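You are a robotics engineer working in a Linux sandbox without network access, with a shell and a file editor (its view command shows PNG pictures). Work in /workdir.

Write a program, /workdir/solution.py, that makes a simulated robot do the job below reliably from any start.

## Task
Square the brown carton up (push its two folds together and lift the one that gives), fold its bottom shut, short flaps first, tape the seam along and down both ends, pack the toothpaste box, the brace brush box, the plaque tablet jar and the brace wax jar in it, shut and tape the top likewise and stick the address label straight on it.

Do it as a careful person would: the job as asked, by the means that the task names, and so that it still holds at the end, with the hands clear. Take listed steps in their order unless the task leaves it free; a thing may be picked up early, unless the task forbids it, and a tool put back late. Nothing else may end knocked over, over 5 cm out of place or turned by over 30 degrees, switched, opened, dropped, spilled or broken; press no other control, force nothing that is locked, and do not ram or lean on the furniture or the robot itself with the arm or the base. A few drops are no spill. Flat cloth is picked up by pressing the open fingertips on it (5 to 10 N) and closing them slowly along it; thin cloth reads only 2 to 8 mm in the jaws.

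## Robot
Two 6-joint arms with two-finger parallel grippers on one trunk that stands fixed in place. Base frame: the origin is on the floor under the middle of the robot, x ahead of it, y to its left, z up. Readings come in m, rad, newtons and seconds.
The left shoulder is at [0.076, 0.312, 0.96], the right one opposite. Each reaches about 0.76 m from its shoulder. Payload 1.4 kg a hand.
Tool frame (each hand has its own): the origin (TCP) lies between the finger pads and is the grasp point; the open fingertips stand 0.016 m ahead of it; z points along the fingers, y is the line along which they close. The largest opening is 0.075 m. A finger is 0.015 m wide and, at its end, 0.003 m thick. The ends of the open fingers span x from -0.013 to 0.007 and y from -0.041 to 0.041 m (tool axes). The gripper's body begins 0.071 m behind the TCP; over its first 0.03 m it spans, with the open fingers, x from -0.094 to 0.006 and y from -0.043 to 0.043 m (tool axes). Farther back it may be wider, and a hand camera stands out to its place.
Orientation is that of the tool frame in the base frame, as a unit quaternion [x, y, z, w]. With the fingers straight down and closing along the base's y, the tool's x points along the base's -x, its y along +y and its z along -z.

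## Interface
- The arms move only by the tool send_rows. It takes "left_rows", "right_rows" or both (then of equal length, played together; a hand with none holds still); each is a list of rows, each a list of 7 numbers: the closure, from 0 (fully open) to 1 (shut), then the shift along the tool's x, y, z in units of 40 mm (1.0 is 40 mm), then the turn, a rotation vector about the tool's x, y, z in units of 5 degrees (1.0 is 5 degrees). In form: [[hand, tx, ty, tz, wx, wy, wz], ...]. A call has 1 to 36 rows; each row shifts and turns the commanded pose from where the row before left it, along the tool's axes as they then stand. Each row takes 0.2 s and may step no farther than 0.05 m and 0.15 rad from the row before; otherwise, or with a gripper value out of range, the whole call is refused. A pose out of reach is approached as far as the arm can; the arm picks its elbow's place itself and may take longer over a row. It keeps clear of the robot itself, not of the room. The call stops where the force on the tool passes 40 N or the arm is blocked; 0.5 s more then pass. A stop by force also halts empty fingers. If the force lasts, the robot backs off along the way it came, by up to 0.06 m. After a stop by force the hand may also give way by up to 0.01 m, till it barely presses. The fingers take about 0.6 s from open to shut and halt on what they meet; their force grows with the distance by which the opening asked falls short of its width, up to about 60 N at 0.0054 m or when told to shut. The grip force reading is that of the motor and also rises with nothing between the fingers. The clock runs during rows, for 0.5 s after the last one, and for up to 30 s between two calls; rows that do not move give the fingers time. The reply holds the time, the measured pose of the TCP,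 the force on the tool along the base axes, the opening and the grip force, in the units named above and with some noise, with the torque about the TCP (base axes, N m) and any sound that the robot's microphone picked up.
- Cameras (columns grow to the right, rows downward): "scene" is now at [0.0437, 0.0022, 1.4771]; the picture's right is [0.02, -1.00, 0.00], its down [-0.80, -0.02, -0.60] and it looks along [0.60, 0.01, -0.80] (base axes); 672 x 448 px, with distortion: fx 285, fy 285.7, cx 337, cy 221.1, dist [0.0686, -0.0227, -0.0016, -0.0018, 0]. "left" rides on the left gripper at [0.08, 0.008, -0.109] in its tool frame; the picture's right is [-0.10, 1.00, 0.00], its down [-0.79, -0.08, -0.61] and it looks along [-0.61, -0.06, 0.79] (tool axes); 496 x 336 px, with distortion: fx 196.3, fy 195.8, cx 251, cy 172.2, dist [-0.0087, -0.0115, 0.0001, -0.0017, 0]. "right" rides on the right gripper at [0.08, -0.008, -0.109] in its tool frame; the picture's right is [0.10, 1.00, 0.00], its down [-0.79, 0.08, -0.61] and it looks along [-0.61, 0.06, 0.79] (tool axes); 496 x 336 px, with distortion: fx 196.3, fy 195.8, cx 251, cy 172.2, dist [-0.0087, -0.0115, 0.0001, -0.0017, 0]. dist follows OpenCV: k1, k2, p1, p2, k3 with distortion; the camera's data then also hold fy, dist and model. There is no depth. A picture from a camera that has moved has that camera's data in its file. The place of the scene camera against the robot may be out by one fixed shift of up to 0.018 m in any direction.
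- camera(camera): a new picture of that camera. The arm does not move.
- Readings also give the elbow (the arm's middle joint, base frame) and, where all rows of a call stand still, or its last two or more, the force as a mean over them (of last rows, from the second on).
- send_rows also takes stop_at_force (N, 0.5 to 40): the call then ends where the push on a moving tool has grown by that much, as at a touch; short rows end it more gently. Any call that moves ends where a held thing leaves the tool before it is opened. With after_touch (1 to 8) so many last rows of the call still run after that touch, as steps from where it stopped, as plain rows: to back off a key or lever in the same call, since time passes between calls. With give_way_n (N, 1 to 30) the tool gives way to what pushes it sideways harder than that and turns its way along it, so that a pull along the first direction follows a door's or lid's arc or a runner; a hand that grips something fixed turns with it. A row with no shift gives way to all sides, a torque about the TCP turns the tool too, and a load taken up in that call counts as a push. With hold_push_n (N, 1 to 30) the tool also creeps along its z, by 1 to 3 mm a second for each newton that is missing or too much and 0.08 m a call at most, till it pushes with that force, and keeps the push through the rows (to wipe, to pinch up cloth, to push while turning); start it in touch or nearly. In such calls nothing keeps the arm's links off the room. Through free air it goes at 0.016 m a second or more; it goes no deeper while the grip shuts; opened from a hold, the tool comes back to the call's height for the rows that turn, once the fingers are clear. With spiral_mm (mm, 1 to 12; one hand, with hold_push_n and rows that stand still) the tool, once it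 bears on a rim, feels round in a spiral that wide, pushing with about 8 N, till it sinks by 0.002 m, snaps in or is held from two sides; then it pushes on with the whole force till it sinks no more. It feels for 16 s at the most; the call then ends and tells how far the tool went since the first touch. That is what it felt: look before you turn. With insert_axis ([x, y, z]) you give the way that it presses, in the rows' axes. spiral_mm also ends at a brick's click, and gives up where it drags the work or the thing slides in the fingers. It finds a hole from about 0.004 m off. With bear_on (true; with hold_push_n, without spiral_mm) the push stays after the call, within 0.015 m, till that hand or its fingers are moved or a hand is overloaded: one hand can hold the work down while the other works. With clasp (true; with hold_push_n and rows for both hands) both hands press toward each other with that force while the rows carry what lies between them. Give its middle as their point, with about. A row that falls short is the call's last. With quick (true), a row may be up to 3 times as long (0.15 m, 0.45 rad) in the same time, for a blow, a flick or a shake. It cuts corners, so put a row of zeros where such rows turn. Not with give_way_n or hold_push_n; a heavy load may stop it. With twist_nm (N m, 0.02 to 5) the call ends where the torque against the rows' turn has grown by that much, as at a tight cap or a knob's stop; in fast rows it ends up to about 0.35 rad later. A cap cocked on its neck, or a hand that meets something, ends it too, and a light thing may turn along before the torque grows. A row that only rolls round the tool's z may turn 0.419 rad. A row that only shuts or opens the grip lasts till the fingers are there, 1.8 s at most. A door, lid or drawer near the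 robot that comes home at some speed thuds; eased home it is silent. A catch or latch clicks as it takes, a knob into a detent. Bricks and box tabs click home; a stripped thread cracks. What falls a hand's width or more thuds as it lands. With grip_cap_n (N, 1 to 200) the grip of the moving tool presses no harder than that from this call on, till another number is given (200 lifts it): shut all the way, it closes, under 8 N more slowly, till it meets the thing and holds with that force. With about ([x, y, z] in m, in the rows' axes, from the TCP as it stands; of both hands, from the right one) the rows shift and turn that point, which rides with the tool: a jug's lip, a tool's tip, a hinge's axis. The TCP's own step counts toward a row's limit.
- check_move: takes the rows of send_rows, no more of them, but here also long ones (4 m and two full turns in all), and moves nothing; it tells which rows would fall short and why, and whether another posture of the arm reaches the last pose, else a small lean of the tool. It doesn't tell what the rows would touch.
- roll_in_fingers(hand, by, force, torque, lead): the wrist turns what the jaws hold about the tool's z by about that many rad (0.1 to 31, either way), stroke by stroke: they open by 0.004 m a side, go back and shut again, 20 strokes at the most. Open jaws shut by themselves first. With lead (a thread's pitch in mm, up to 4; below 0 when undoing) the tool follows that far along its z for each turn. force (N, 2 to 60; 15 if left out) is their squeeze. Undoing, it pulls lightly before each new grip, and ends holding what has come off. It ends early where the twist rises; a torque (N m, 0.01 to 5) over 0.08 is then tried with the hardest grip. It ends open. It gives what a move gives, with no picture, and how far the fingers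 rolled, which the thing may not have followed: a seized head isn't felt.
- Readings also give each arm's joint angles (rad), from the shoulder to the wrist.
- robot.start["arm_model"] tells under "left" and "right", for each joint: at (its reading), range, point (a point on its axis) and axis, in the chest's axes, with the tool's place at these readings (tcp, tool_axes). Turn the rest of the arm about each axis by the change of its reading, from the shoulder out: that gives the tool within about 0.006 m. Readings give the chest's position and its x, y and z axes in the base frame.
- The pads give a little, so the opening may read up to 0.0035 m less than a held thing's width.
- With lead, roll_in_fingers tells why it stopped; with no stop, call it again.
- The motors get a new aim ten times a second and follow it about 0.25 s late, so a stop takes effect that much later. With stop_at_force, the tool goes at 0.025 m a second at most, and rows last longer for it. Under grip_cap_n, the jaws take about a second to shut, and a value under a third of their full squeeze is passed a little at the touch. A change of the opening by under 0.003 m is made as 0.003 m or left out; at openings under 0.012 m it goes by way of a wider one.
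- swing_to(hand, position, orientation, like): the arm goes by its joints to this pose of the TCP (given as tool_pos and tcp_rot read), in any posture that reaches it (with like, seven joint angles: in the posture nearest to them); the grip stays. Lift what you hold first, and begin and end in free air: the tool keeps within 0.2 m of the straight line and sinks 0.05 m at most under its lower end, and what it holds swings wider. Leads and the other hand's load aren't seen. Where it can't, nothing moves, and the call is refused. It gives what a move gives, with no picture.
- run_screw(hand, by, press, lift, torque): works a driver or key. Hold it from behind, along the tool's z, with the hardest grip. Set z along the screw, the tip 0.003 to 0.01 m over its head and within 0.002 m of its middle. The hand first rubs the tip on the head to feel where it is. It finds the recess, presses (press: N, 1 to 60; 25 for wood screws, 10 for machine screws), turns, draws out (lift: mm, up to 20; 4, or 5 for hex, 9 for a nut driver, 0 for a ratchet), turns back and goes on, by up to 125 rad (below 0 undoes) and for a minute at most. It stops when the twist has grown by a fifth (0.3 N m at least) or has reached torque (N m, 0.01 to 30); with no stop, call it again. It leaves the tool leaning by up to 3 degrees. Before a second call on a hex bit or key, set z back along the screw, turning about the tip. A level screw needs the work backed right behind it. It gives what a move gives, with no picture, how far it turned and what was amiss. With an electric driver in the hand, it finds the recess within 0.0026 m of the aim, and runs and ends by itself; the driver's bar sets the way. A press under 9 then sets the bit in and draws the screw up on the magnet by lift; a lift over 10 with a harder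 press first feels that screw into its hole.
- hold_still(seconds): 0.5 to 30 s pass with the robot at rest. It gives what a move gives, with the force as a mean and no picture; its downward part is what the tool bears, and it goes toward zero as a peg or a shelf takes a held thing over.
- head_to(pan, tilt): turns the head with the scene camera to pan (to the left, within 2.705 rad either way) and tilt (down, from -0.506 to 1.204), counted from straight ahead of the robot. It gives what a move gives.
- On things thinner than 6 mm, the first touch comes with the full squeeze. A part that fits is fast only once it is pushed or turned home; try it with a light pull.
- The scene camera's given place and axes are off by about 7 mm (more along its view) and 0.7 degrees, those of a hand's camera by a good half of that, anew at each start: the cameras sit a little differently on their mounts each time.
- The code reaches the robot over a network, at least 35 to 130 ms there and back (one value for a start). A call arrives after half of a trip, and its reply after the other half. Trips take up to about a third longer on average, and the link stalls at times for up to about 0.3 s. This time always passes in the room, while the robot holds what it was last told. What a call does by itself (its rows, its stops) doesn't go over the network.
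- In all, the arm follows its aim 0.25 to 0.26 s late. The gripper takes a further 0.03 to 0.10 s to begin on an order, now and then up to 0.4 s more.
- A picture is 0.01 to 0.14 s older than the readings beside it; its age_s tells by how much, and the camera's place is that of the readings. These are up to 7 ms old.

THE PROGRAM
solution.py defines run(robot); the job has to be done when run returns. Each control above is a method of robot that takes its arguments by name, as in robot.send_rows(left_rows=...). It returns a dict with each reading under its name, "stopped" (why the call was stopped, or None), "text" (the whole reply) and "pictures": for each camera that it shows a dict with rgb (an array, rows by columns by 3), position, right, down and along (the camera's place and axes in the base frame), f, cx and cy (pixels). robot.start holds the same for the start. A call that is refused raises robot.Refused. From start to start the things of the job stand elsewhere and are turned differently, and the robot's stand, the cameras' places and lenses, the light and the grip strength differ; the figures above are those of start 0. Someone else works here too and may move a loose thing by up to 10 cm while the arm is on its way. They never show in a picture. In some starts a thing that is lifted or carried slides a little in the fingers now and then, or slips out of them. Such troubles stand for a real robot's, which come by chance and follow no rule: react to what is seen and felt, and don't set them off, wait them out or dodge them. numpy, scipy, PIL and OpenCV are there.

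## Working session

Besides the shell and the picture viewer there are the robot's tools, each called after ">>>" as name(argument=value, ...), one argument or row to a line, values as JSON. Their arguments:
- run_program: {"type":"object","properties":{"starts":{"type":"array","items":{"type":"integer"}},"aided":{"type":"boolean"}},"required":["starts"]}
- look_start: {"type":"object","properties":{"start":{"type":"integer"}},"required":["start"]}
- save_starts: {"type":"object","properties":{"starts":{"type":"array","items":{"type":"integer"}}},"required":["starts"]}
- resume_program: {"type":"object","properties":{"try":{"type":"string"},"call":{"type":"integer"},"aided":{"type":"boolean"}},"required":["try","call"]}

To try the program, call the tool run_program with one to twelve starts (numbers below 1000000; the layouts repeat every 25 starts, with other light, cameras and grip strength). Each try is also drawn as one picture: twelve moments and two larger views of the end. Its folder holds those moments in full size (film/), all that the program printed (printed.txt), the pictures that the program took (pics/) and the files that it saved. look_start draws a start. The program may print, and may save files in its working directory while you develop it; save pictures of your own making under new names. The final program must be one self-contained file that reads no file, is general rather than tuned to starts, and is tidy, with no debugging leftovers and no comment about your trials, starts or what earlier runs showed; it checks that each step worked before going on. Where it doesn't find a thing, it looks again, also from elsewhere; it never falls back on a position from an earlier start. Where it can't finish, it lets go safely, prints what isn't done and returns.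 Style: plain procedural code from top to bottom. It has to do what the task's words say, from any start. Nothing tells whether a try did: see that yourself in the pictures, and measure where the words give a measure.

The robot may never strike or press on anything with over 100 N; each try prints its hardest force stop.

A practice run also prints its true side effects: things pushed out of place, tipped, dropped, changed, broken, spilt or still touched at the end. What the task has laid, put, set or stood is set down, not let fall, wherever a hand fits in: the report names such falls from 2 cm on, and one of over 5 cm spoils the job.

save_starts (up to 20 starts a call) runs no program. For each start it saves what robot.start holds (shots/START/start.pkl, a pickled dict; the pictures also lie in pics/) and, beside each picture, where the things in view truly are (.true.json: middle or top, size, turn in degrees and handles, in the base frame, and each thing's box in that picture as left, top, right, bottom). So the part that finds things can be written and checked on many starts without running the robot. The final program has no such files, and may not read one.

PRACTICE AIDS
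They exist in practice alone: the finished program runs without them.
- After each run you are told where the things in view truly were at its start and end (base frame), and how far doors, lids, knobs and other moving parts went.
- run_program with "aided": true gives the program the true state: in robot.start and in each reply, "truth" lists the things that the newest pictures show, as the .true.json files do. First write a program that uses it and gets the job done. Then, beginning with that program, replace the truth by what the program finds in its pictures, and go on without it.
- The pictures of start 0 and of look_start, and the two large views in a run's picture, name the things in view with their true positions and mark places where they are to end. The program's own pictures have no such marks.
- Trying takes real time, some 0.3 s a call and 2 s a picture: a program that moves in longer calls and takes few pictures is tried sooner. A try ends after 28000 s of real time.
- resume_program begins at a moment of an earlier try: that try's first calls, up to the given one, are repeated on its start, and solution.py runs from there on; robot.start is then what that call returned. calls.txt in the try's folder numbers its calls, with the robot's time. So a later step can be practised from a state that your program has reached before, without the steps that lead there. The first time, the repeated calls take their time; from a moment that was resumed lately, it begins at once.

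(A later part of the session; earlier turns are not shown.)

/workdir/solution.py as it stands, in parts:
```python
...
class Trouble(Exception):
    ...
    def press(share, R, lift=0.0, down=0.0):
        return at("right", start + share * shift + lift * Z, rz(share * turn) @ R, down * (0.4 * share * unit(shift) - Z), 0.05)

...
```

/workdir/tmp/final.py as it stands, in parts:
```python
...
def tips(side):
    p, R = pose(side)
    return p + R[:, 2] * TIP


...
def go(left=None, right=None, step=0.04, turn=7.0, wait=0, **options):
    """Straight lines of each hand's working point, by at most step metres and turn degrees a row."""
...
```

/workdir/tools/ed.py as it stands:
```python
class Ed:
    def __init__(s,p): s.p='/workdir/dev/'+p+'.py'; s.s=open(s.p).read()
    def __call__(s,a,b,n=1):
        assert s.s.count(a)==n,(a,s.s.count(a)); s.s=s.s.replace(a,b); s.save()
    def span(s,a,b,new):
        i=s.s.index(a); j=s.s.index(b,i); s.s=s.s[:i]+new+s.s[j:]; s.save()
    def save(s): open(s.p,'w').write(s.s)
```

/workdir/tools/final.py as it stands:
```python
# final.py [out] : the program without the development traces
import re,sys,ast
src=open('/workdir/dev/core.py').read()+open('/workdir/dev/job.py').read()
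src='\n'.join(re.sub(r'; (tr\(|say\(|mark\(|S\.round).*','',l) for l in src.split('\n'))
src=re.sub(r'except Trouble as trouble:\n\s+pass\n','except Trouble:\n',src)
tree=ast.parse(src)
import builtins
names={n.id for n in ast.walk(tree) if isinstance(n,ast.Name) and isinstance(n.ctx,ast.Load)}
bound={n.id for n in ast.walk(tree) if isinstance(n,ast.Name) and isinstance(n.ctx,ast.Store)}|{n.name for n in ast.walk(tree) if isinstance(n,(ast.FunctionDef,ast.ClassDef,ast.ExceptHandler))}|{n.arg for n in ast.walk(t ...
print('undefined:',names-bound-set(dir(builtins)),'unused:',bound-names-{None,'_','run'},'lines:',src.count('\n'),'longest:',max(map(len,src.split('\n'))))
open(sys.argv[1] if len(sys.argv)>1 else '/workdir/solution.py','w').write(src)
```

```bash
cd /workdir && cat dev/core.py
```

```text
"""Square up a flat carton, tape its bottom, pack it, tape its top and label it.

Poses are (position, rotation matrix) in a calibrated frame in which the table top is level.
The carton's own axes are v (across the seam), u (along the seam) and w (toward the flaps being worked).
"""
import re
from contextlib import suppress
from types import SimpleNamespace

import cv2
import numpy as np
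from scipy.linalg import block_diag
from scipy.ndimage import gaussian_filter1d, maximum_filter1d, uniform_filter1d
from scipy.optimize import least_squares
from scipy.spatial.transform import Rotation

S = SimpleNamespace()
SIDES = ("left", "right")
TABLE = 0.74
JAWS = 0.075
TIP = 0.016


class Trouble(Exception):
    """A step did not work out."""


def require(condition, what):
    if not condition:
        raise Trouble(what)


# ---------------------------------------------------------------- geometry

def V(*values):
    return np.array(values, float)


X, Y, Z = np.eye(3)
DOWN = np.diag([-1.0, 1.0, -1.0])


def size(v):
    return float(np.linalg.norm(v))


def unit(v):
    return np.asarray(v, float) / size(v)


def sin(degrees):
    return np.sin(np.radians(degrees))


def cos(degrees):
    return np.cos(np.radians(degrees))


def heading(v):
    return float(np.degrees(np.arctan2(v[1], v[0])))


def wrap(degrees, period=360):
    return (degrees + period / 2) % period - period / 2


def rot(axis, degrees):
    K = np.array([[0, -axis[2], axis[1]], [axis[2], 0, -axis[0]], [-axis[1], axis[0], 0]])
    return np.eye(3) + sin(degrees) * K + (1 - cos(degrees)) * K @ K


def rz(degrees):
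    return rot(Z, degrees)


def turned(vector):
    return Rotation.from_rotvec(vector, degrees=True).as_matrix()


def turn_of(R):
    return Rotation.from_matrix(R).as_rotvec(degrees=True)


def lean(azimuth, tilt, roll=0):
    """Fingers down, then tilted to point toward the azimuth, then rolled about themselves."""
    return rz(azimuth) @ rot(Y, -tilt) @ DOWN @ rz(roll)


def on_table(p, height=0.0):
    return V(p[0], p[1], TABLE + height)


def between(a, b, share, pivot):
    """A pose part way from a to b, such that the tool's point pivot goes straight."""
    R = a[1] @ turned(share * turn_of(a[1].T @ b[1]))
    return (1 - share) * (a[0] + a[1] @ pivot) + share * (b[0] + b[1] @ pivot) - R @ pivot, R


# ---------------------------------------------------------------- the arms' kinematics

LIMITS = np.array([[-148, 173], [-88, 118], [24, 175], [-88, 88], [2, 178], [-118, 118]])
STIFFNESS = np.radians([80, 80, 80, 10, 10, 10])
MIRROR = {"left": -1, "right": 1}
UPPER_ARM, FOREARM, ELBOW_KINK = 0.264, 0.2523, 13.76


def joints(side, p, R):
    """Joint angles in degrees that put the TCP at this pose."""
    s = MIRROR[side]
    wrist = p - 0.1663 * R[:, 2] - 0.044 * R[:, 0] - V(0.06, -0.3 * s, 0.96)
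    azimuth = heading(wrist)
    ahead, normal = rz(azimuth).T[:2]
    pitch = wrap(heading([R[:, 2] @ ahead, -R[2, 2]]) - 65) + 65
    below = np.cross(normal, ahead * cos(pitch) - Z * sin(pitch))
    a, b = wrist @ ahead - 0.02 - 0.074 * cos(pitch), wrist[2] + 0.074 * sin(pitch)
    bend = np.degrees(np.arccos(np.clip((a * a + b * b - UPPER_ARM ** 2 - FOREARM ** 2) / (2 * UPPER_ARM * FOREARM), -1, 1)))
    shoulder = heading([b, a]) - heading([UPPER_ARM + FOREARM * cos(bend), FOREARM * sin(bend)])
    elbow = bend + ELBOW_KINK
    return V(s * azimuth, shoulder, elbow, pitch + 90 - shoulder - elbow,
             90 - s * np.degrees(np.arcsin(np.clip(R[:, 2] @ normal, -1, 1))),
             s * heading([R[:, 0] @ below, R[:, 0] @ np.cross(R[:, 2], below)]))


def links(side, q):
    """TCP position, TCP rotation, and a point on and the direction of each joint's axis."""
    s = MIRROR[side]
    A1 = rz(s * q[0])
    A2 = A1 @ rot(Y, q[1])
    A3 = A2 @ rot(Y, q[2] - 90)
    A4 = A3 @ rot(Y, q[3])
    A5 = A4 @ rz(s * (90 - q[4]))
    R = A5 @ rot(X, s * q[5]) @ rot(Y, 90)
    points = np.cumsum([V(0.06, -0.3 * s, 0.96), A1 @ V(0.02, 0, 0), A2 @ V(0, 0, UPPER_ARM),
                        A3 @ V(0.245, 0, 0.06), A4 @ V(0.074, 0, 0), np.zeros(3)], axis=0)
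    axes = np.array([s * Z, A1[:, 1], A1[:, 1], A1[:, 1], -s * A4[:, 2], s * A5[:, 0]])
    return points[-1] + R @ V(0.044, 0, 0.1663), R, points, axes


def bent(side, p, R, change):
    """The pose after the joints have turned by a further small change."""
    q = joints(side, p, R)
    (a, A), (b, B) = links(side, q)[:2], links(side, q + change)[:2]
    return p + b - a, B @ A.T @ R


# The calibration vector: shift and turn of the scene camera, then for each arm its joint offsets,
# the shift of its foot, and shift and turn of its camera. What is known of the thing in view follows.
FIRST = {"left": 6, "right": 21}
DOUBT = np.r_[[0.009] * 3, [0.5] * 3, np.tile(np.r_[[0.25] * 3, [2.2] * 3, [0.006] * 3, [0.0035] * 3, [0.22] * 3], 2)]
N = len(DOUBT)


def true_pose(side, p, R, x=None):
    x = (S.x if x is None else x)[FIRST[side]:]
    p, R = bent(side, p, R, x[:6])
    return p + x[6:9], R


def motor_pose(side, p, R):
    x = S.x[FIRST[side]:]
    return bent(side, p - x[6:9], R, -x[:6])


def room(side, p, R):
    """Degrees left to the nearest joint limit, with nearness to the robot's trunk counted likewise."""
    p, R = motor_pose(side, p, R)
    q = joints(side, p, R)
    camera, back, forearm = p + R @ V(0.088, 0, -0.118), p + R @ V(-0.094, 0, -0.085), links(side, q)[2][3]
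    parts = (camera, 0.18, 0.88), (back, 0.205, 0.9), (forearm, 0.21, 0.92), (forearm, 0.17, 0.96)
    trunk = min(max(point[0] - ahead, point[2] - above) for point, ahead, above in parts)
    return min((q - LIMITS[:, 0]).min(), (LIMITS[:, 1] - q).min(), 500 * trunk)


def reachable(side, p, R):
    """This pose, or else the one that keeps the working point's place and leans as little as the joints' limits need."""
    def misfit(q):
        a, A = links(side, q)[:2]
        return np.r_[2000 * (a - p + (A - R) @ S.pivot[side]), turn_of(R.T @ A)]

    q, (low, high) = joints(side, p, R), (LIMITS + [2, -2]).T
    if (low <= q).all() and (q <= high).all():
        return p, R
    return links(side, least_squares(misfit, np.clip(q, low + 1, high - 1), bounds=(low, high), max_nfev=30).x)[:2]


def loaded(side, p, R, *loads):
    """The aim at which the soft arm stands at (p, R) while it exerts the (force, point) loads."""
    points, axes = links(side, joints(side, p, R))[2:]
    torque = sum(np.cross(axes, point - points) @ force for force, point in loads)
    return bent(side, p, R, torque / STIFFNESS)


def at(side, point, R, force=None, gap=None):
    """A way point with the fingertips at a point, pushing with a force, and the jaws this far apart."""
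    p = point - R[:, 2] * TIP
    if force is not None:
        p, R = loaded(side, p, R, (V(*force), point))
    return p, R, gap


# ---------------------------------------------------------------- moving

REST = {side: (V(0.24, -0.46 * s, 1.0), rz(-35 * s) @ DOWN) for side, s in MIRROR.items()}


def read_pose(side):
    return V(*S.reply[side + "_tool_pos"]), Rotation.from_quat(S.reply[side + "_tcp_rot"]).as_matrix()


def pose(side):
    return true_pose(side, *read_pose(side))


def aim(side):
    return true_pose(side, *S.aim[side])


def tips(side):
    p, R = pose(side)
    return p + R[:, 2] * TIP


def opening(side):
    return S.reply[side + "_gripper_width"]


def short_steps(paths):
    """The paths with further poses put in wherever a step is longer than a row may be."""
    now, steps = dict(S.aim), {side: [] for side in paths}
    for stage in zip(*paths.values()):
        count = 1 + int(max(max(size(p - now[side][0]) / 0.048, size(turn_of(now[side][1].T @ R)) / 8.4)
                            for side, (p, R, _) in zip(paths, stage)))
        for side, (p, R, gap) in zip(paths, stage):
            steps[side] += [(*between(now[side], (p, R), k / count, np.zeros(3)), gap) for k in range(1, count + 1)]
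            now[side] = p, R
    return steps


def play(paths, excuses=3, **options):
    """Send equally long paths of (position, rotation, gap), as the motors reckon them, for one or both hands.

    The path goes on after a row that fell a little short, and after empty fingers have brushed something.
    """
    paths = short_steps(paths)
    for first in range(0, max(map(len, paths.values())), 36):
        rows, ends = {}, {}
        for side, path in paths.items():
            p, R = S.aim[side]
            rows[side + "_rows"] = []
            for q, Q, gap in path[first:first + 36]:
                row = [1 - gap / JAWS, *(R.T @ (q - p) / 0.04), *(turn_of(R.T @ Q) / 5)]
                rows[side + "_rows"].append([float(value) for value in row])
                p, R = q, Q
            ends[side] = (p, R), gap
        try:
            S.reply = S.robot.send_rows(**rows, **options)
        except S.robot.Refused as reason:
            raise Trouble(f"a move was refused ({reason})")
        text, stopped = S.reply["text"], S.reply["stopped"]
        S.heard += re.findall(r"\b(rip|snap)\b", text)
        cut = stopped or ("out of reach" in text and "out of reach")
        for side, (end, gap) in ends.items():
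            S.aim[side], S.gap[side] = read_pose(side) if cut else end, gap
        if cut:
            short = re.search(r"row (\d+) \(.*short by ([\d.]+) m", text)
            emptied = re.search(r"row (\d+) \((\w+) hand\): the held thing left", cut)
            if excuses and short and not stopped and float(short[2]) < 0.015:
                done = int(short[1])
            elif excuses and emptied and not S.held[emptied[2]]:
                done = int(emptied[1]) - 1
            else:
                if emptied and opening(emptied[2]) < 0.015:
                    S.held[emptied[2]] = None
                raise Trouble(f"a move was cut short ({cut})")
            return play({side: path[first + done:] or path[-1:] for side, path in paths.items()}, excuses - 1, **options)


def travel(ways, leg, wait, options):
    """Lead the hands through their way points together; leg says how one leads to the next. Jaws that hold a thing stay shut."""
    ways = {side: way if isinstance(way, list) else [way] for side, way in ways.items() if way is not None}
    now = {side: (*aim(side), S.gap[side]) for side in ways}
    paths = {side: [] for side in ways}
    for i in range(max(map(len, ways.values()))):
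        legs = {}
        for side, way in ways.items():
            goal = (*way[min(i, len(way) - 1)][:2 if S.held[side] else 3], None)
            goal = tuple(old if new is None else new for old, new in zip(now[side], goal))
            legs[side], now[side] = leg(side, now[side], goal), goal
        count = max(int(steps) + 1 for steps, _ in legs.values())
        for side, (_, place) in legs.items():
            poses = [reachable(side, *motor_pose(side, *place(k / count))) for k in range(1, count + 1)]
            paths[side] += [(p, R, now[side][2]) for p, R in poses]
    play({side: path + path[-1:] * wait for side, path in paths.items()}, **options)


def go(left=None, right=None, step=0.04, turn=7.0, wait=0, **options):
    """Straight lines of each hand's working point, by at most step metres and turn degrees a row."""
    def leg(side, a, b):
        pivot = S.pivot[side]
        shift = max(size(b[0] + b[1] @ pivot - a[0] - a[1] @ pivot), size(b[0] - a[0]))
        return max(shift / step, size(turn_of(a[1].T @ b[1])) / turn), lambda f: between(a, b, f, pivot)
    travel({"left": left, "right": right}, leg, wait, options)


def swing(left=None, right=None, wait=0, **options):
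    """Straight lines in joint space, for long ways through free air."""
    def leg(side, a, b):
        q, r = joints(side, *a[:2]), joints(side, *b[:2])
        way = [links(side, q + f * (r - q))[:2] for f in np.linspace(0, 1, 9)]
        steps = max(max(size(n[0] - m[0]) / 0.043, size(turn_of(m[1].T @ n[1])) / 7.5) for m, n in zip(way, way[1:]))
        return 8 * steps, lambda f: b[:2] if f == 1 else links(side, q + f * (r - q))[:2]
    travel({"left": left, "right": right}, leg, wait, options)


def grip(side, gap, cap=200, wait=3, thing=None):
    """Move the jaws alone, and note what they hold from now on."""
    S.held[side] = None
    try:
        go(**{side: (*aim(side), gap)}, wait=wait, grip_cap_n=cap)
    finally:
        S.held[side] = thing


def rest(*sides):
    """Straight up out of the work, then out of the scene camera's view."""
    ways = {}
    for side in sides or SIDES:
        p, R = aim(side)
        if size(p - REST[side][0]) > 0.02:
            high = [V(p[0], p[1], z) for z in np.arange(p[2], 0.985, 0.02) if room(side, V(p[0], p[1], z), R) > 0]
            ways[side] = [(high[-1] if high else p, R), REST[side]]
    if ways:
        swing(**ways)


# ---------------------------------------------------------------- seeing

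def camera_pose(name, picture, x):
    p, R = V(*picture["position"]), np.array([picture["right"], picture["down"], picture["along"]], float).T
    if name == "scene":
        return p + x[:3], turned(x[3:6]) @ R
    offset, mount = S.mount[name]
    R = R @ mount.T
    p, R = true_pose(name, p - R @ offset, R, x)
    x = x[FIRST[name]:]
    return p + R @ (offset + x[9:12]), R @ turned(x[12:15]) @ mount


def develop(name, picture):
    """The undistorted picture with its camera's calibrated pose. Its log colours make shading additive."""
    K = np.array([[picture["f"], 0, picture["cx"]], [0, picture["fy"], picture["cy"]], [0, 0, 1]])
    rgb = cv2.undistort(np.ascontiguousarray(picture["rgb"]), K, np.array(picture["dist"], float))
    p, R = camera_pose(name, picture, S.x)
    return SimpleNamespace(name=name, picture=picture, rgb=rgb, log=np.log(rgb.astype(np.float32) + 8), K=K, p=p, R=R)


def look(name):
    return develop(name, S.robot.camera(camera=name)["pictures"][name])


def pixels(view, points, camera=None):
    p, R = camera or (view.p, view.R)
    q = (points - p) @ R @ view.K.T
    return q[..., :2] / np.maximum(q[..., 2:], 1e-3)


def hidden(eye, points, quads):
    origin, a, b = quads[:, 0], quads[:, 1] - quads[:, 0], quads[:, 3] - quads[:, 0]
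    normal, rays = np.cross(a, b), points - eye
    t = ((origin - eye) * normal).sum(1) / (rays @ normal.T + 1e-12)
    hit = eye + t[..., None] * rays[:, None] - origin
    s, r = (hit * a).sum(2) / (a * a).sum(1), (hit * b).sum(2) / (b * b).sum(1)
    before = (t > 0) & ((1 - t) * np.linalg.norm(rays, axis=1)[:, None] > 0.004)
    return (before & (abs(s - 0.5) < 0.52) & (abs(r - 0.5) < 0.52)).any(1)


def outline(view, shape, z, spacing):
    """Samples on the visible edges: a function giving their pixels for any z, and their normals."""
    def camera(z):
        return view.p + z[:3], turned(z[3:6]) @ view.R

    def edges(z):
        quads = shape(z[6:])
        return quads.reshape(-1, 3), np.roll(quads, -1, 1).reshape(-1, 3)

    def place(z, ahead=0.0):
        a, b = edges(z)
        return pixels(view, a[i] + (f + ahead) * (b - a)[i], camera(z))

    (a, b), (eye, R) = edges(z), camera(z)
    counts = np.linalg.norm(a - b, axis=1) * view.K[0, 0] / np.linalg.norm((a + b) / 2 - eye, axis=1) / spacing
    counts = np.clip(counts, 1, 40).astype(int)
    i, f = np.repeat(np.arange(len(a)), counts), np.concatenate([(np.arange(k) + 0.5) / k for k in counts])[:, None]
    points, uv = a[i] + f * (b - a)[i], place(z)
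    keep = ~hidden(eye, points, shape(z[6:])) & ((points - eye) @ R[:, 2] > 0.03)
    keep &= (uv > 2).all(1) & (uv < V(*view.log.shape[1::-1]) - 3).all(1)
    i, f, uv = i[keep], f[keep], uv[keep]
    keep = ~np.triu(np.linalg.norm(uv[:, None] - uv, axis=2) < 0.6 * spacing, 1).any(0)
    i, f = i[keep], f[keep]
    along = place(z, 0.01) - place(z)
    return place, along[:, ::-1] * [1, -1] / np.linalg.norm(along, axis=1)[:, None]


def edge_strength(view, uv, normal, reach, brown):
    """Edge strength at each half pixel along each sample's normal, and where a gripper hides it."""
    across, along = np.arange(-reach - 6, reach + 6.1, 0.5), np.arange(-4, 5)
    grid = uv[:, None, None] + across[:, None, None] * normal[:, None, None] + along[:, None] * (normal[:, ::-1] * [1, -1])[:, None, None]
    colour = cv2.remap(view.log, grid.reshape(len(uv), -1, 2).astype(np.float32), None, cv2.INTER_LINEAR, borderValue=(2, 2, 2))
    colour = colour.reshape(len(uv), len(across), len(along), 3).mean(2)
    light, warmth = colour.mean(2), colour[..., 0] - colour[..., 2]
    both = np.stack([light, 2 * warmth], 2)
    steps = 2 * (gaussian_filter1d(both, 2, 1, order=1) - gaussian_filter1d(both, 5, 1, order=1))
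    lines = 3.5 * gaussian_filter1d(both, 2.2, 1, order=2)
    e = np.sqrt((steps ** 2 + lines ** 2).sum(2))
    e = e / (e + 1.5 * uniform_filter1d(np.minimum(e, 0.03), 41, 1) + 0.004)
    e = e ** 3 * (e >= maximum_filter1d(e, 7, 1))
    dark = maximum_filter1d((warmth < 0.2) & (light < 4.4), 11, 1) & brown
    if brown:
        e = np.where(dark, 0.012, e * maximum_filter1d((warmth > 0.25) & (warmth < 1.0), 15, 1))
    return e[:, 12:-12], dark[:, 12:-12]


def fit(view, shape, mean, covariance, brown=True):
    """Match a shape's edges to a picture.

    The unknowns z are a shift and a turn of the camera followed by the shape's parameters. Many guesses
    drawn from their prior climb to the nearest edges together and the best one is refined.
    """
    root, n = np.linalg.cholesky(covariance), len(mean)
    y, random = np.zeros(n), np.random.default_rng(0)
    for spread, blurs in ((1, (10, 7, 5, 3.5, 2.5, 2, 2)), (0.25, (5, 3.5, 2.5, 2, 1.5)), (0.05, (2, 1.5, 1.5))):
        z = mean + root @ y
        place, normal = outline(view, shape, z, 3.5 if view.name == "scene" else 6)
        if len(normal) < 15:
            return SimpleNamespace(z=mean, covariance=covariance, score=0, share=0, count=0)
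        uv = place(z)
        J = np.stack([((place(z + 0.05 * column) - uv) * normal).sum(1) / 0.05 for column in root.T], 1)
        JJ = (J[:, :, None] * J[:, None]).reshape(len(J), -1)
        reach = int(min(2.5 * spread * np.median(np.linalg.norm(J, axis=1)) + 6, 60))
        strength, dark = edge_strength(view, uv, normal, reach, brown)
        offsets, rows = np.arange(strength.shape[1]) / 2 - reach, np.arange(len(uv))
        count = int(300 * spread)
        guesses = spread * random.normal(size=(count, n)) * random.uniform(0.2, 1.2, (count, 1))
        for blur in blurs:
            mass, moment = (2.5 * blur * gaussian_filter1d(t, blur, 1, mode="constant") for t in (strength, strength * offsets))
            for _ in range(3):
                k = np.clip(np.rint(2 * (guesses @ J.T + reach)).astype(int), 0, len(offsets) - 1)
                near = mass[rows, k]
                weight = 1.2 * near / (near + 0.1) / blur ** 2
                information = (weight @ JJ).reshape(-1, n, n) + np.eye(n)
                pull = (weight * moment[rows, k] / (near + 1e-9)) @ J - y
                guesses = np.linalg.solve(information, pull[..., None])[..., 0]
        scores = 0.3 * np.log(1 + near / 0.1).sum(1) - ((guesses + y) ** 2).sum(1) / 2
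        best = np.argmax(scores)
        y = y + guesses[best]
    seen = ~dark[rows, k[best]]
    hits = int((near[best] > 0.12)[seen].sum())
    return SimpleNamespace(z=mean + root @ y, covariance=root @ np.linalg.solve(information[best], root.T),
                           score=scores[best], share=hits / max(seen.sum(), 1), count=hits)


def follow(doubt):
    """Begin to estimate a new thing whose parameters are zero within these doubts."""
    S.x = np.r_[S.x[:N], np.zeros(len(doubt))]
    S.P = block_diag(S.P[:N, :N], np.diag(np.square(doubt)))


def sight(view, shape, brown=True):
    """Fit the followed thing in a view. The result's x and P are what the estimate would become (a Kalman step)."""
    view.p, view.R = camera_pose(view.name, view.picture, S.x)
    H = block_diag(np.zeros((6, N)), np.eye(len(S.x) - N))
    for k in range(N):
        p, R = camera_pose(view.name, view.picture, S.x + 0.1 * DOUBT[k] * (np.arange(len(S.x)) == k))
        H[:6, k] = np.r_[p - view.p, turn_of(R @ view.R.T)] / (0.1 * DOUBT[k])
    noise = np.r_[[0.001] * 3, [0.05] * 3] if view.name == "scene" else np.r_[[0.0015] * 3, [0.25] * 3]
    prior = H @ S.P @ H.T + np.diag(np.r_[noise, np.full(len(S.x) - N, 1e-5)] ** 2)
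    mean = np.r_[np.zeros(6), S.x[N:]]
    result = fit(view, shape, mean, prior, brown)
    gain = np.linalg.solve(prior, H @ S.P).T
    result.x, result.P = S.x + gain @ (result.z - mean), S.P - gain @ (prior - result.covariance) @ gain.T
    return result


def believe(result):
    S.x, S.P = result.x, (result.P + result.P.T) / 2


def begin(robot):
    S.robot, S.reply, S.heard, S.taped = robot, robot.start, [], False
    S.x, S.P = np.zeros(N), np.diag(DOUBT ** 2)
    S.aim = {side: read_pose(side) for side in SIDES}
    S.gap, S.held = dict.fromkeys(SIDES, JAWS), dict.fromkeys(SIDES)
    S.pivot = {side: TIP * Z for side in SIDES}
    S.mount, S.tint, S.home = {}, {}, None
    S.box = carton(V(0.45, 0.03), 0, 178, lying=True)
    for side in SIDES:
        (p, R), picture = S.aim[side], robot.start["pictures"][side]
        axes = Rotation.from_matrix(np.array([picture["right"], picture["down"], picture["along"]], float).T).as_matrix()
        S.mount[side] = R.T @ (V(*picture["position"]) - p), R.T @ axes


# ---------------------------------------------------------------- the carton's shape

WIDTH, LENGTH, BOARD = 0.14, 0.2, 0.0035
HINGE = (0.0505, 0.0467)
FLAP = (0.0705, 0.072)


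def panels(skew, upper, lower):
    """Middle planes of walls and flaps in the carton's axes. upper: angles of the far, left, near and right flap."""
    a, b = WIDTH / 2 * V(sin(skew), cos(skew), 0), LENGTH / 2 * Y
    corners, quads = [a - b, a + b, b - a, -a - b], []
    for i in range(4):
        edge = unit(corners[(i + 1) % 4] - corners[i])
        inward, half = V(-edge[1], edge[0], 0), HINGE[i % 2] * Z
        p, q = corners[i] - inward * BOARD / 2, corners[(i + 1) % 4] - inward * BOARD / 2
        quads.append([p - half, q - half, q + half, p + half])
        p, q = p + 0.002 * edge, q - 0.002 * edge
        for sign, angle in ((1, upper[i]), (-1, lower)):
            flap = FLAP[i % 2] * (sign * Z * cos(angle) + inward * sin(angle))
            quads.append([p + sign * half, q + sign * half, q + sign * half + flap, p + sign * half + flap])
    return np.array(quads)


def changed(box, t):
    """The carton with its place, yaw, skew and flap angles changed by t."""
    return SimpleNamespace(c=box.c + V(t[0], t[1], 0), yaw=box.yaw + t[2], skew=box.skew + t[3],
                           upper=box.upper + t[4:8], lower=box.lower, lying=box.lying)


def carton_quads(box):
    """box.c is the middle of the face that it rests on."""
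    quads = panels(box.skew, box.upper, box.lower)
    if box.lying:
        quads = (quads - quads[6].mean(0)) @ rot(Y, -90).T + Z * BOARD / 2
    else:
        quads = quads + Z * (HINGE[0] + (BOARD / 2 if box.lower else FLAP[0]))
    return quads @ rz(box.yaw).T + box.c


def carton(c, yaw, skew, upper=(0, 0, 0, 0), lower=0, lying=False):
    return SimpleNamespace(c=on_table(c), yaw=yaw, skew=skew, upper=V(*upper), lower=lower, lying=lying)


def shape_of(box):
    """The panels whose edges show, as a function of the changes t. Of a shut top only the rim shows."""
    def quads(t):
        panel = carton_quads(changed(box, t))
        if box.upper.min() < 80:
            return panel
        walls = panel[::3] + V(0, 0, 1, 1)[:, None] * Z * (HINGE[0] + BOARD - V(*HINGE, *HINGE))[:, None, None]
        return np.r_[walls, panel[2::3][:0 if box.lower else 4], walls[None, :, 3]]
    return quads
```

```bash
cd /workdir && ls runs | tail -8; grep -h -E "^.{0,12}(at|under|on roll|drawn) " runs/*108*/log.txt runs/*104*/log.txt 2>/dev/null | cut -c1-150 | head -70
```

```text
105_start16
107_start16
108_start0
108_start16
108_start3
108_start4
108_start5
108_start6
[290] at [1 0 2]
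[306] at [2 3 3]
[322] at [2 0 2]
[338] at [2 1 2]
[502] under [-40  -3  75]
[283] at [ 1  0 -1]
[299] at [ 1 -1 -1]
[315] at [ 1 -2 -1]
[331] at [ 1 -2  1]
[493] under [-37   3  71]
[280] at [ 2 -2  4]
[296] at [ 0 -1  3]
[312] at [ 1 -1  2]
[328] at [ 1 -3  4]
[490] under [-42   2  72]
[267] at [5 0 4]
[283] at [3 1 4]
[299] at [4 0 3]
[315] at [2 0 4]
[331] at [4 0 5]
[493] under [-29   1  70]
[216] on roll [-2 -1 25]
[217] drawn [-97  60  13]
[322] at [1 0 1]
[338] at [1 1 3]
[354] at [1 0 1]
[370] at [2 0 2]
[532] under [-37   5  67]
[277] at [ 0 -1  8]
[293] at [ 0 -1  0]
[309] at [0 0 1]
[325] at [ 2 -1  0]
[341] at [ 2 -1  0]
[502] under [-29   2  72]
[292] at [1 1 3]
[308] at [2 0 1]
[324] at [2 0 2]
[340] at [2 1 1]
[503] under [-34   9  71]
[280] at [-3  4  3]
[296] at [-3  5  3]
[312] at [-3  2  4]
[328] at [-2  2  4]
[493] under [-32   2  75]
[277] at [1 1 3]
[293] at [0 1 0]
[309] at [1 0 0]
[325] at [-1 -1  1]
[489] under [-33   3  76]
[265] at [ 3 -4  3]
[281] at [ 1 -2 -2]
[297] at [ 3 -3  3]
[313] at [ 2 -2  3]
[477] under [-34  -9  75]
[272] at [ 0 -1  6]
[288] at [ 1 -2  5]
[304] at [ 0 -3  3]
[320] at [ 0 -2  4]
[481] under [-37   1  68]
```

```bash
cd /workdir && sed -n 700,852p dev/job.py
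```

```text
def turn_carton():
    """Carry the standing carton by its near flap to where it is taped."""
    box, c, yaw = S.box, S.bench.c, S.bench.yaw

    def way(share, lift=0.0, gap=None):
        moved = changed(box, np.r_[share * (c - box.c)[:2], share * (yaw - box.yaw), np.zeros(5)])
        middle, out, along = crease(moved, NEAR)
        return at("left", middle + out * BOARD / 2 - 0.01 * along + (0.042 + lift) * Z, rz(moved.yaw) @ pinching(45, 90), gap=gap)

    swing(left=way(0, 0.07, 0.05), wait=1)
    require(glance("left") and size(S.box.c - box.c) < 0.012, "the carton has moved")
    go(left=way(0), step=0.015)
    grip("left", 0.015)
    grip("left", 0, cap=25, thing="carton")
    go(left=[way(share, 0.003) for share in (0.25, 0.5, 0.75, 1)], step=0.012, turn=4)
    go(left=way(1, -0.001), step=0.005)
    grip("left", 0.045, wait=3)
    go(left=way(1, 0.07), step=0.02)
    box = recheck(variant(c=c, yaw=yaw))
    require(size(box.c - c) < 0.025 and abs(box.yaw - yaw) < 8, "the carton did not come along")


def along_seam(tilt):
    """The left hand leaning in over the carton's left end, with its jaws across the seam."""
    return lean(S.box.yaw - 90, tilt)


def over_far_flap(outward):
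    """The left hand along the far flap, leaning away from the right one."""
    return rot(rz(S.box.yaw) @ Y, outward) @ along_seam(30)


def fold_near_flap():
    """The right hand folds the near flap while the shut left one backs the carton low on the far flap."""
    R = toward(NEAR, 28, -90)

    def near(angle, reach, **how):
        return on_flap("right", NEAR, R, angle, reach, gap=0.035, **how)

    def back(**how):
        return on_flap("left", FAR, over_far_flap(33), 0, 0.026, **how)

    if S.box.upper[NEAR] > 38:
        return
    swing(left=back(clear=0.025, lift=0.08), right=near(0, LEVER, clear=0.018, lift=0.05))
    go(left=back(clear=0.018), right=near(0, LEVER, clear=0.015), step=0.02)
    break_crease("right", NEAR, R, 0.035, 8, lambda force: back(inward=force))
    go(right=[near(78, 0.05, push=6), near(90, 0.046, push=10)], left=[back(), back(clear=0.01)], step=0.005); tr("near down", np.round(felt("right", NEAR, 90), 3))
    go(right=[near(70, 0.046, clear=0.005), near(50, 0.052, clear=0.01), near(50, 0.052, clear=0.02, lift=0.05)],
       left=[back(clear=0.02), back(clear=0.025, lift=0.08)], step=0.01)
    box = recheck(variant(upper=V(0, 88, 52, 88)), NEAR, flaps=(4, 3, 8, 3))
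    require(box.upper[NEAR] > 38, "the near flap does not stay folded")


def fold_far_flap():
    """The right hand's open jaws hold the near flap, the short flaps and the carton down; the left hand folds the far flap."""
    R = toward(NEAR, 35, -90)

    def far(angle, reach, **how):
        return on_flap("left", FAR, over_far_flap(12), angle, reach, gap=0.04, **how)

    def hold(lift=0.0, away=0.0, down=0.0, inward=0.0):
        c, out, _ = crease(S.box, NEAR)
        point = c + (0.01 + away - 0.025 * cos(35)) * out + (0.004 + lift - 0.025 * sin(35)) * Z
        return at("right", point, R, -inward * out - down * Z, gap=0.05)

    if S.box.upper[FAR] > 38:
        return
    swing(left=far(0, 0.057, clear=0.018, lift=0.05), right=hold(0.09, 0.013))
    go(left=far(0, 0.057, clear=0.015), right=hold(0.05, 0.008), step=0.02)
    go(right=[hold(0.02, 0.007, 3), hold(0.003, 0.003, 10), hold(down=14)], step=0.005); tr("cradle", mm(relative(S.box, tips("right"))))
    require(tips("right")[2] < crease(S.box, NEAR)[0][2], "the near flap does not go down")
    break_crease("left", FAR, over_far_flap(12), 0.04, 8, lambda force: hold(down=14, inward=max(force - 4, 0)))
    go(left=[far(78, 0.048, push=6), far(90, 0.042, push=11)], right=hold(down=12), step=0.005); tr("far down", np.round(felt("left", FAR, 90), 3))
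    go(left=[far(70, 0.04, clear=0.005), far(50, 0.05, clear=0.01), far(50, 0.05, clear=0.02, lift=0.05)],
       right=[hold(0.01, 0, 5), hold(0.04, 0.008), hold(0.09, 0.023)], step=0.01)
    box = recheck(variant(upper=V(50, 88, 52, 88)), FAR, flaps=(10, 3, 6, 3))
    require(min(box.upper[[FAR, NEAR]]) > 35, "the long flaps do not stay folded")


# ---------------------------------------------------------------- taping

END, TAIL = LENGTH / 2 + BOARD + 0.012, (0.043, 0.048)


def on_top(v, u, height=0.0):
    """A point over the shut long flaps."""
    return within(S.box, v, u, crease(S.box, FAR)[0][2] - TABLE + BOARD + height)


def rolling(u, height, pitch, along=0.0, down=0.0, v=0.0):
    """The upright gun with its roller's axle at this place by the seam and its handle pitched forward."""
    G = rz(S.box.yaw)
    axes = G @ rot(X, -pitch) @ np.array([[0, 0, -1], [0, -1, 0], [-1, 0, 0]])
    return holding(on_top(v, u, height), axes, G @ V(0, along, -down))


def aside():
    """The upright gun beside the carton, where it can be turned over."""
    return rolling(-0.16, TABLE + 0.19 - on_top(0, 0)[2], 0, v=-0.11)


def straddle(height, down=0.0, back=0.0):
    """The left hand's open jaws on both long flaps, pushing down and back toward the right end."""
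    return at("left", on_top(0, 0.065, height), along_seam(35), rz(S.box.yaw) @ V(0, -back, -down), 0.07)


def steady(height, down=0.0, v=0.05):
    """The shut left hand on the far flap, out of the gun's way."""
    return at("left", on_top(v, 0.02, height), lean(-82, 60, -30), -down * Z, 0)


def rips():
    """How often the tape has been heard to come off its roll, as it does while it is being laid."""
    return S.heard.count("rip")


def align_gun(view):
    """Learn from the sides of its tape roll how the upright gun has shifted and turned between the pads."""
    (roller, G), (offset, turn), found = held_gun(), S.grasp, []
    marks = np.array([[HUB + V(0.057 * cos(a), -0.057 * sin(a), z) for a in range(0, 126, 5)] for z in (-0.02, 0.02, -0.025, 0.025)])
    shifts = np.arange(-0.012, 0.0121, 0.001)
    for angle in np.arange(-20, 20.1, 0.5):
        points = offset - ROLLER + shifts[:, None, None, None] * Z + (marks - offset) @ rot(Y, angle).T
        scores = coloured(view, "orange", roller + points @ G.T).mean(2) @ V(1, 1, -1, -1) / 2
        found += [(score, shift, angle) for score, shift in zip(scores, shifts)]
    found = np.array(found)
    score, shift, angle = found[found[:, 0] > found[:, 0].max() - 0.05].mean(0); say("  aligned", round(score, 2), mm(shift), round(angle, 1))
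    require(score > 0.4, "the tape gun does not sit in the fingers")
    S.grasp = offset - shift * Z, rot(Y, -angle) @ turn


def shut_long_flaps():
    """Bring the upright gun before the right end, then press both long flaps down with the left hand."""
    swing(right=aside())
    go(right=[rolling(-0.16, -0.01, 0, v=-0.04), rolling(-END - 0.02, -TAIL[0], -8)], step=0.03)
    swing(left=straddle(0.1), wait=1)
    view = look("left")
    require(glance("left", view), "the carton has moved")
    align_gun(develop("left", view.picture))
    go(left=straddle(0.04), right=rolling(-END - 0.02, -TAIL[0], -8), step=0.015)
    go(left=[straddle(0.025, 2), straddle(0.012, 8), straddle(0, 16)], step=0.005); tr("straddle", mm(relative(S.box, tips("left") - on_top(0, 0) + S.box.c)))


def tape_first_end(push):
    """Roll up the right end, hop over its edge and roll on to the middle. Tells whether the tape came along."""
    go(right=[rolling(-END + 0.003, -TAIL[0], -8), rolling(-END, -TAIL[0], -8, push)], left=[straddle(0, 16), straddle(0, 16, push - 3)], step=0.004); tr("press", *where())
    go(right=[rolling(-END, -0.02, -8, push, -0.5), rolling(-END, -0.012, -8, push - 1)], step=0.004); tr("up", *where())
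    before = rips()
    go(right=[rolling(-END - 0.003, -0.011, -8), rolling(-END - 0.003, 0.006, -5), rolling(-END + 0.006, 0.02, -3)], left=straddle(0, 16), step=0.005)
    for u in (-0.089, -0.076):
        go(right=[rolling(u, 0.02, 0), rolling(u, 0.008, 0), rolling(u, 0.01, 0, 0, push)], step=0.004); tr("land", *where())
```

```bash
cd /workdir && python3 - <<'E'
import sys
sys.path.insert(0,'tools')
from ed import Ed
e=Ed('job')
e('''    go(right=press(0, R, 0.02), step=0.02)
    go(right=[press(0, R, -0.002), press(0, R, down=10)], step=0.005);''','''    go(right=press(0, R, 0.04), step=0.02)
    for lift in (0.012, -0.002):
        go(right=press(0, R, lift), step=0.005)
        if tips("right")[2] > start[2] + lift + 0.01:
            start[2] = tips("right")[2]
            break
    go(right=press(0, R, down=10), step=0.005);''')
E
python3 tools/final.py && python3 -m py_compile solution.py && grep -n -E "pass$|say\(|tr\(|mark\(|TRUTH|S\.round|open\(" solution.py; grep -n "except Trouble" -A3 solution.py | head -60; cp solution.py tmp/clean1.py
```

```text
undefined: set() unused: set() lines: 1850 longest: 155
1467:    except Trouble:
1468-        let_go()
1469-    S.taped = True
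1470-    find_carton(variant(upper=np.full(4, 90.0)), reach=0.04, flaps=1)
--
1800:        except Trouble:
1801-            if not tries_left:
1802-                raise
1803-        let_go()
--
1842:        except Trouble as trouble:
1843-            let_go()
1844-            print(f"The tape gun is not put back, because {trouble}.")
1845-        attempt(stick_label)
--
1848:    except Trouble as trouble:
1849-        let_go()
1850-        print(f"Stopped because {trouble}. Not done: {', '.join(undone)}.")
```

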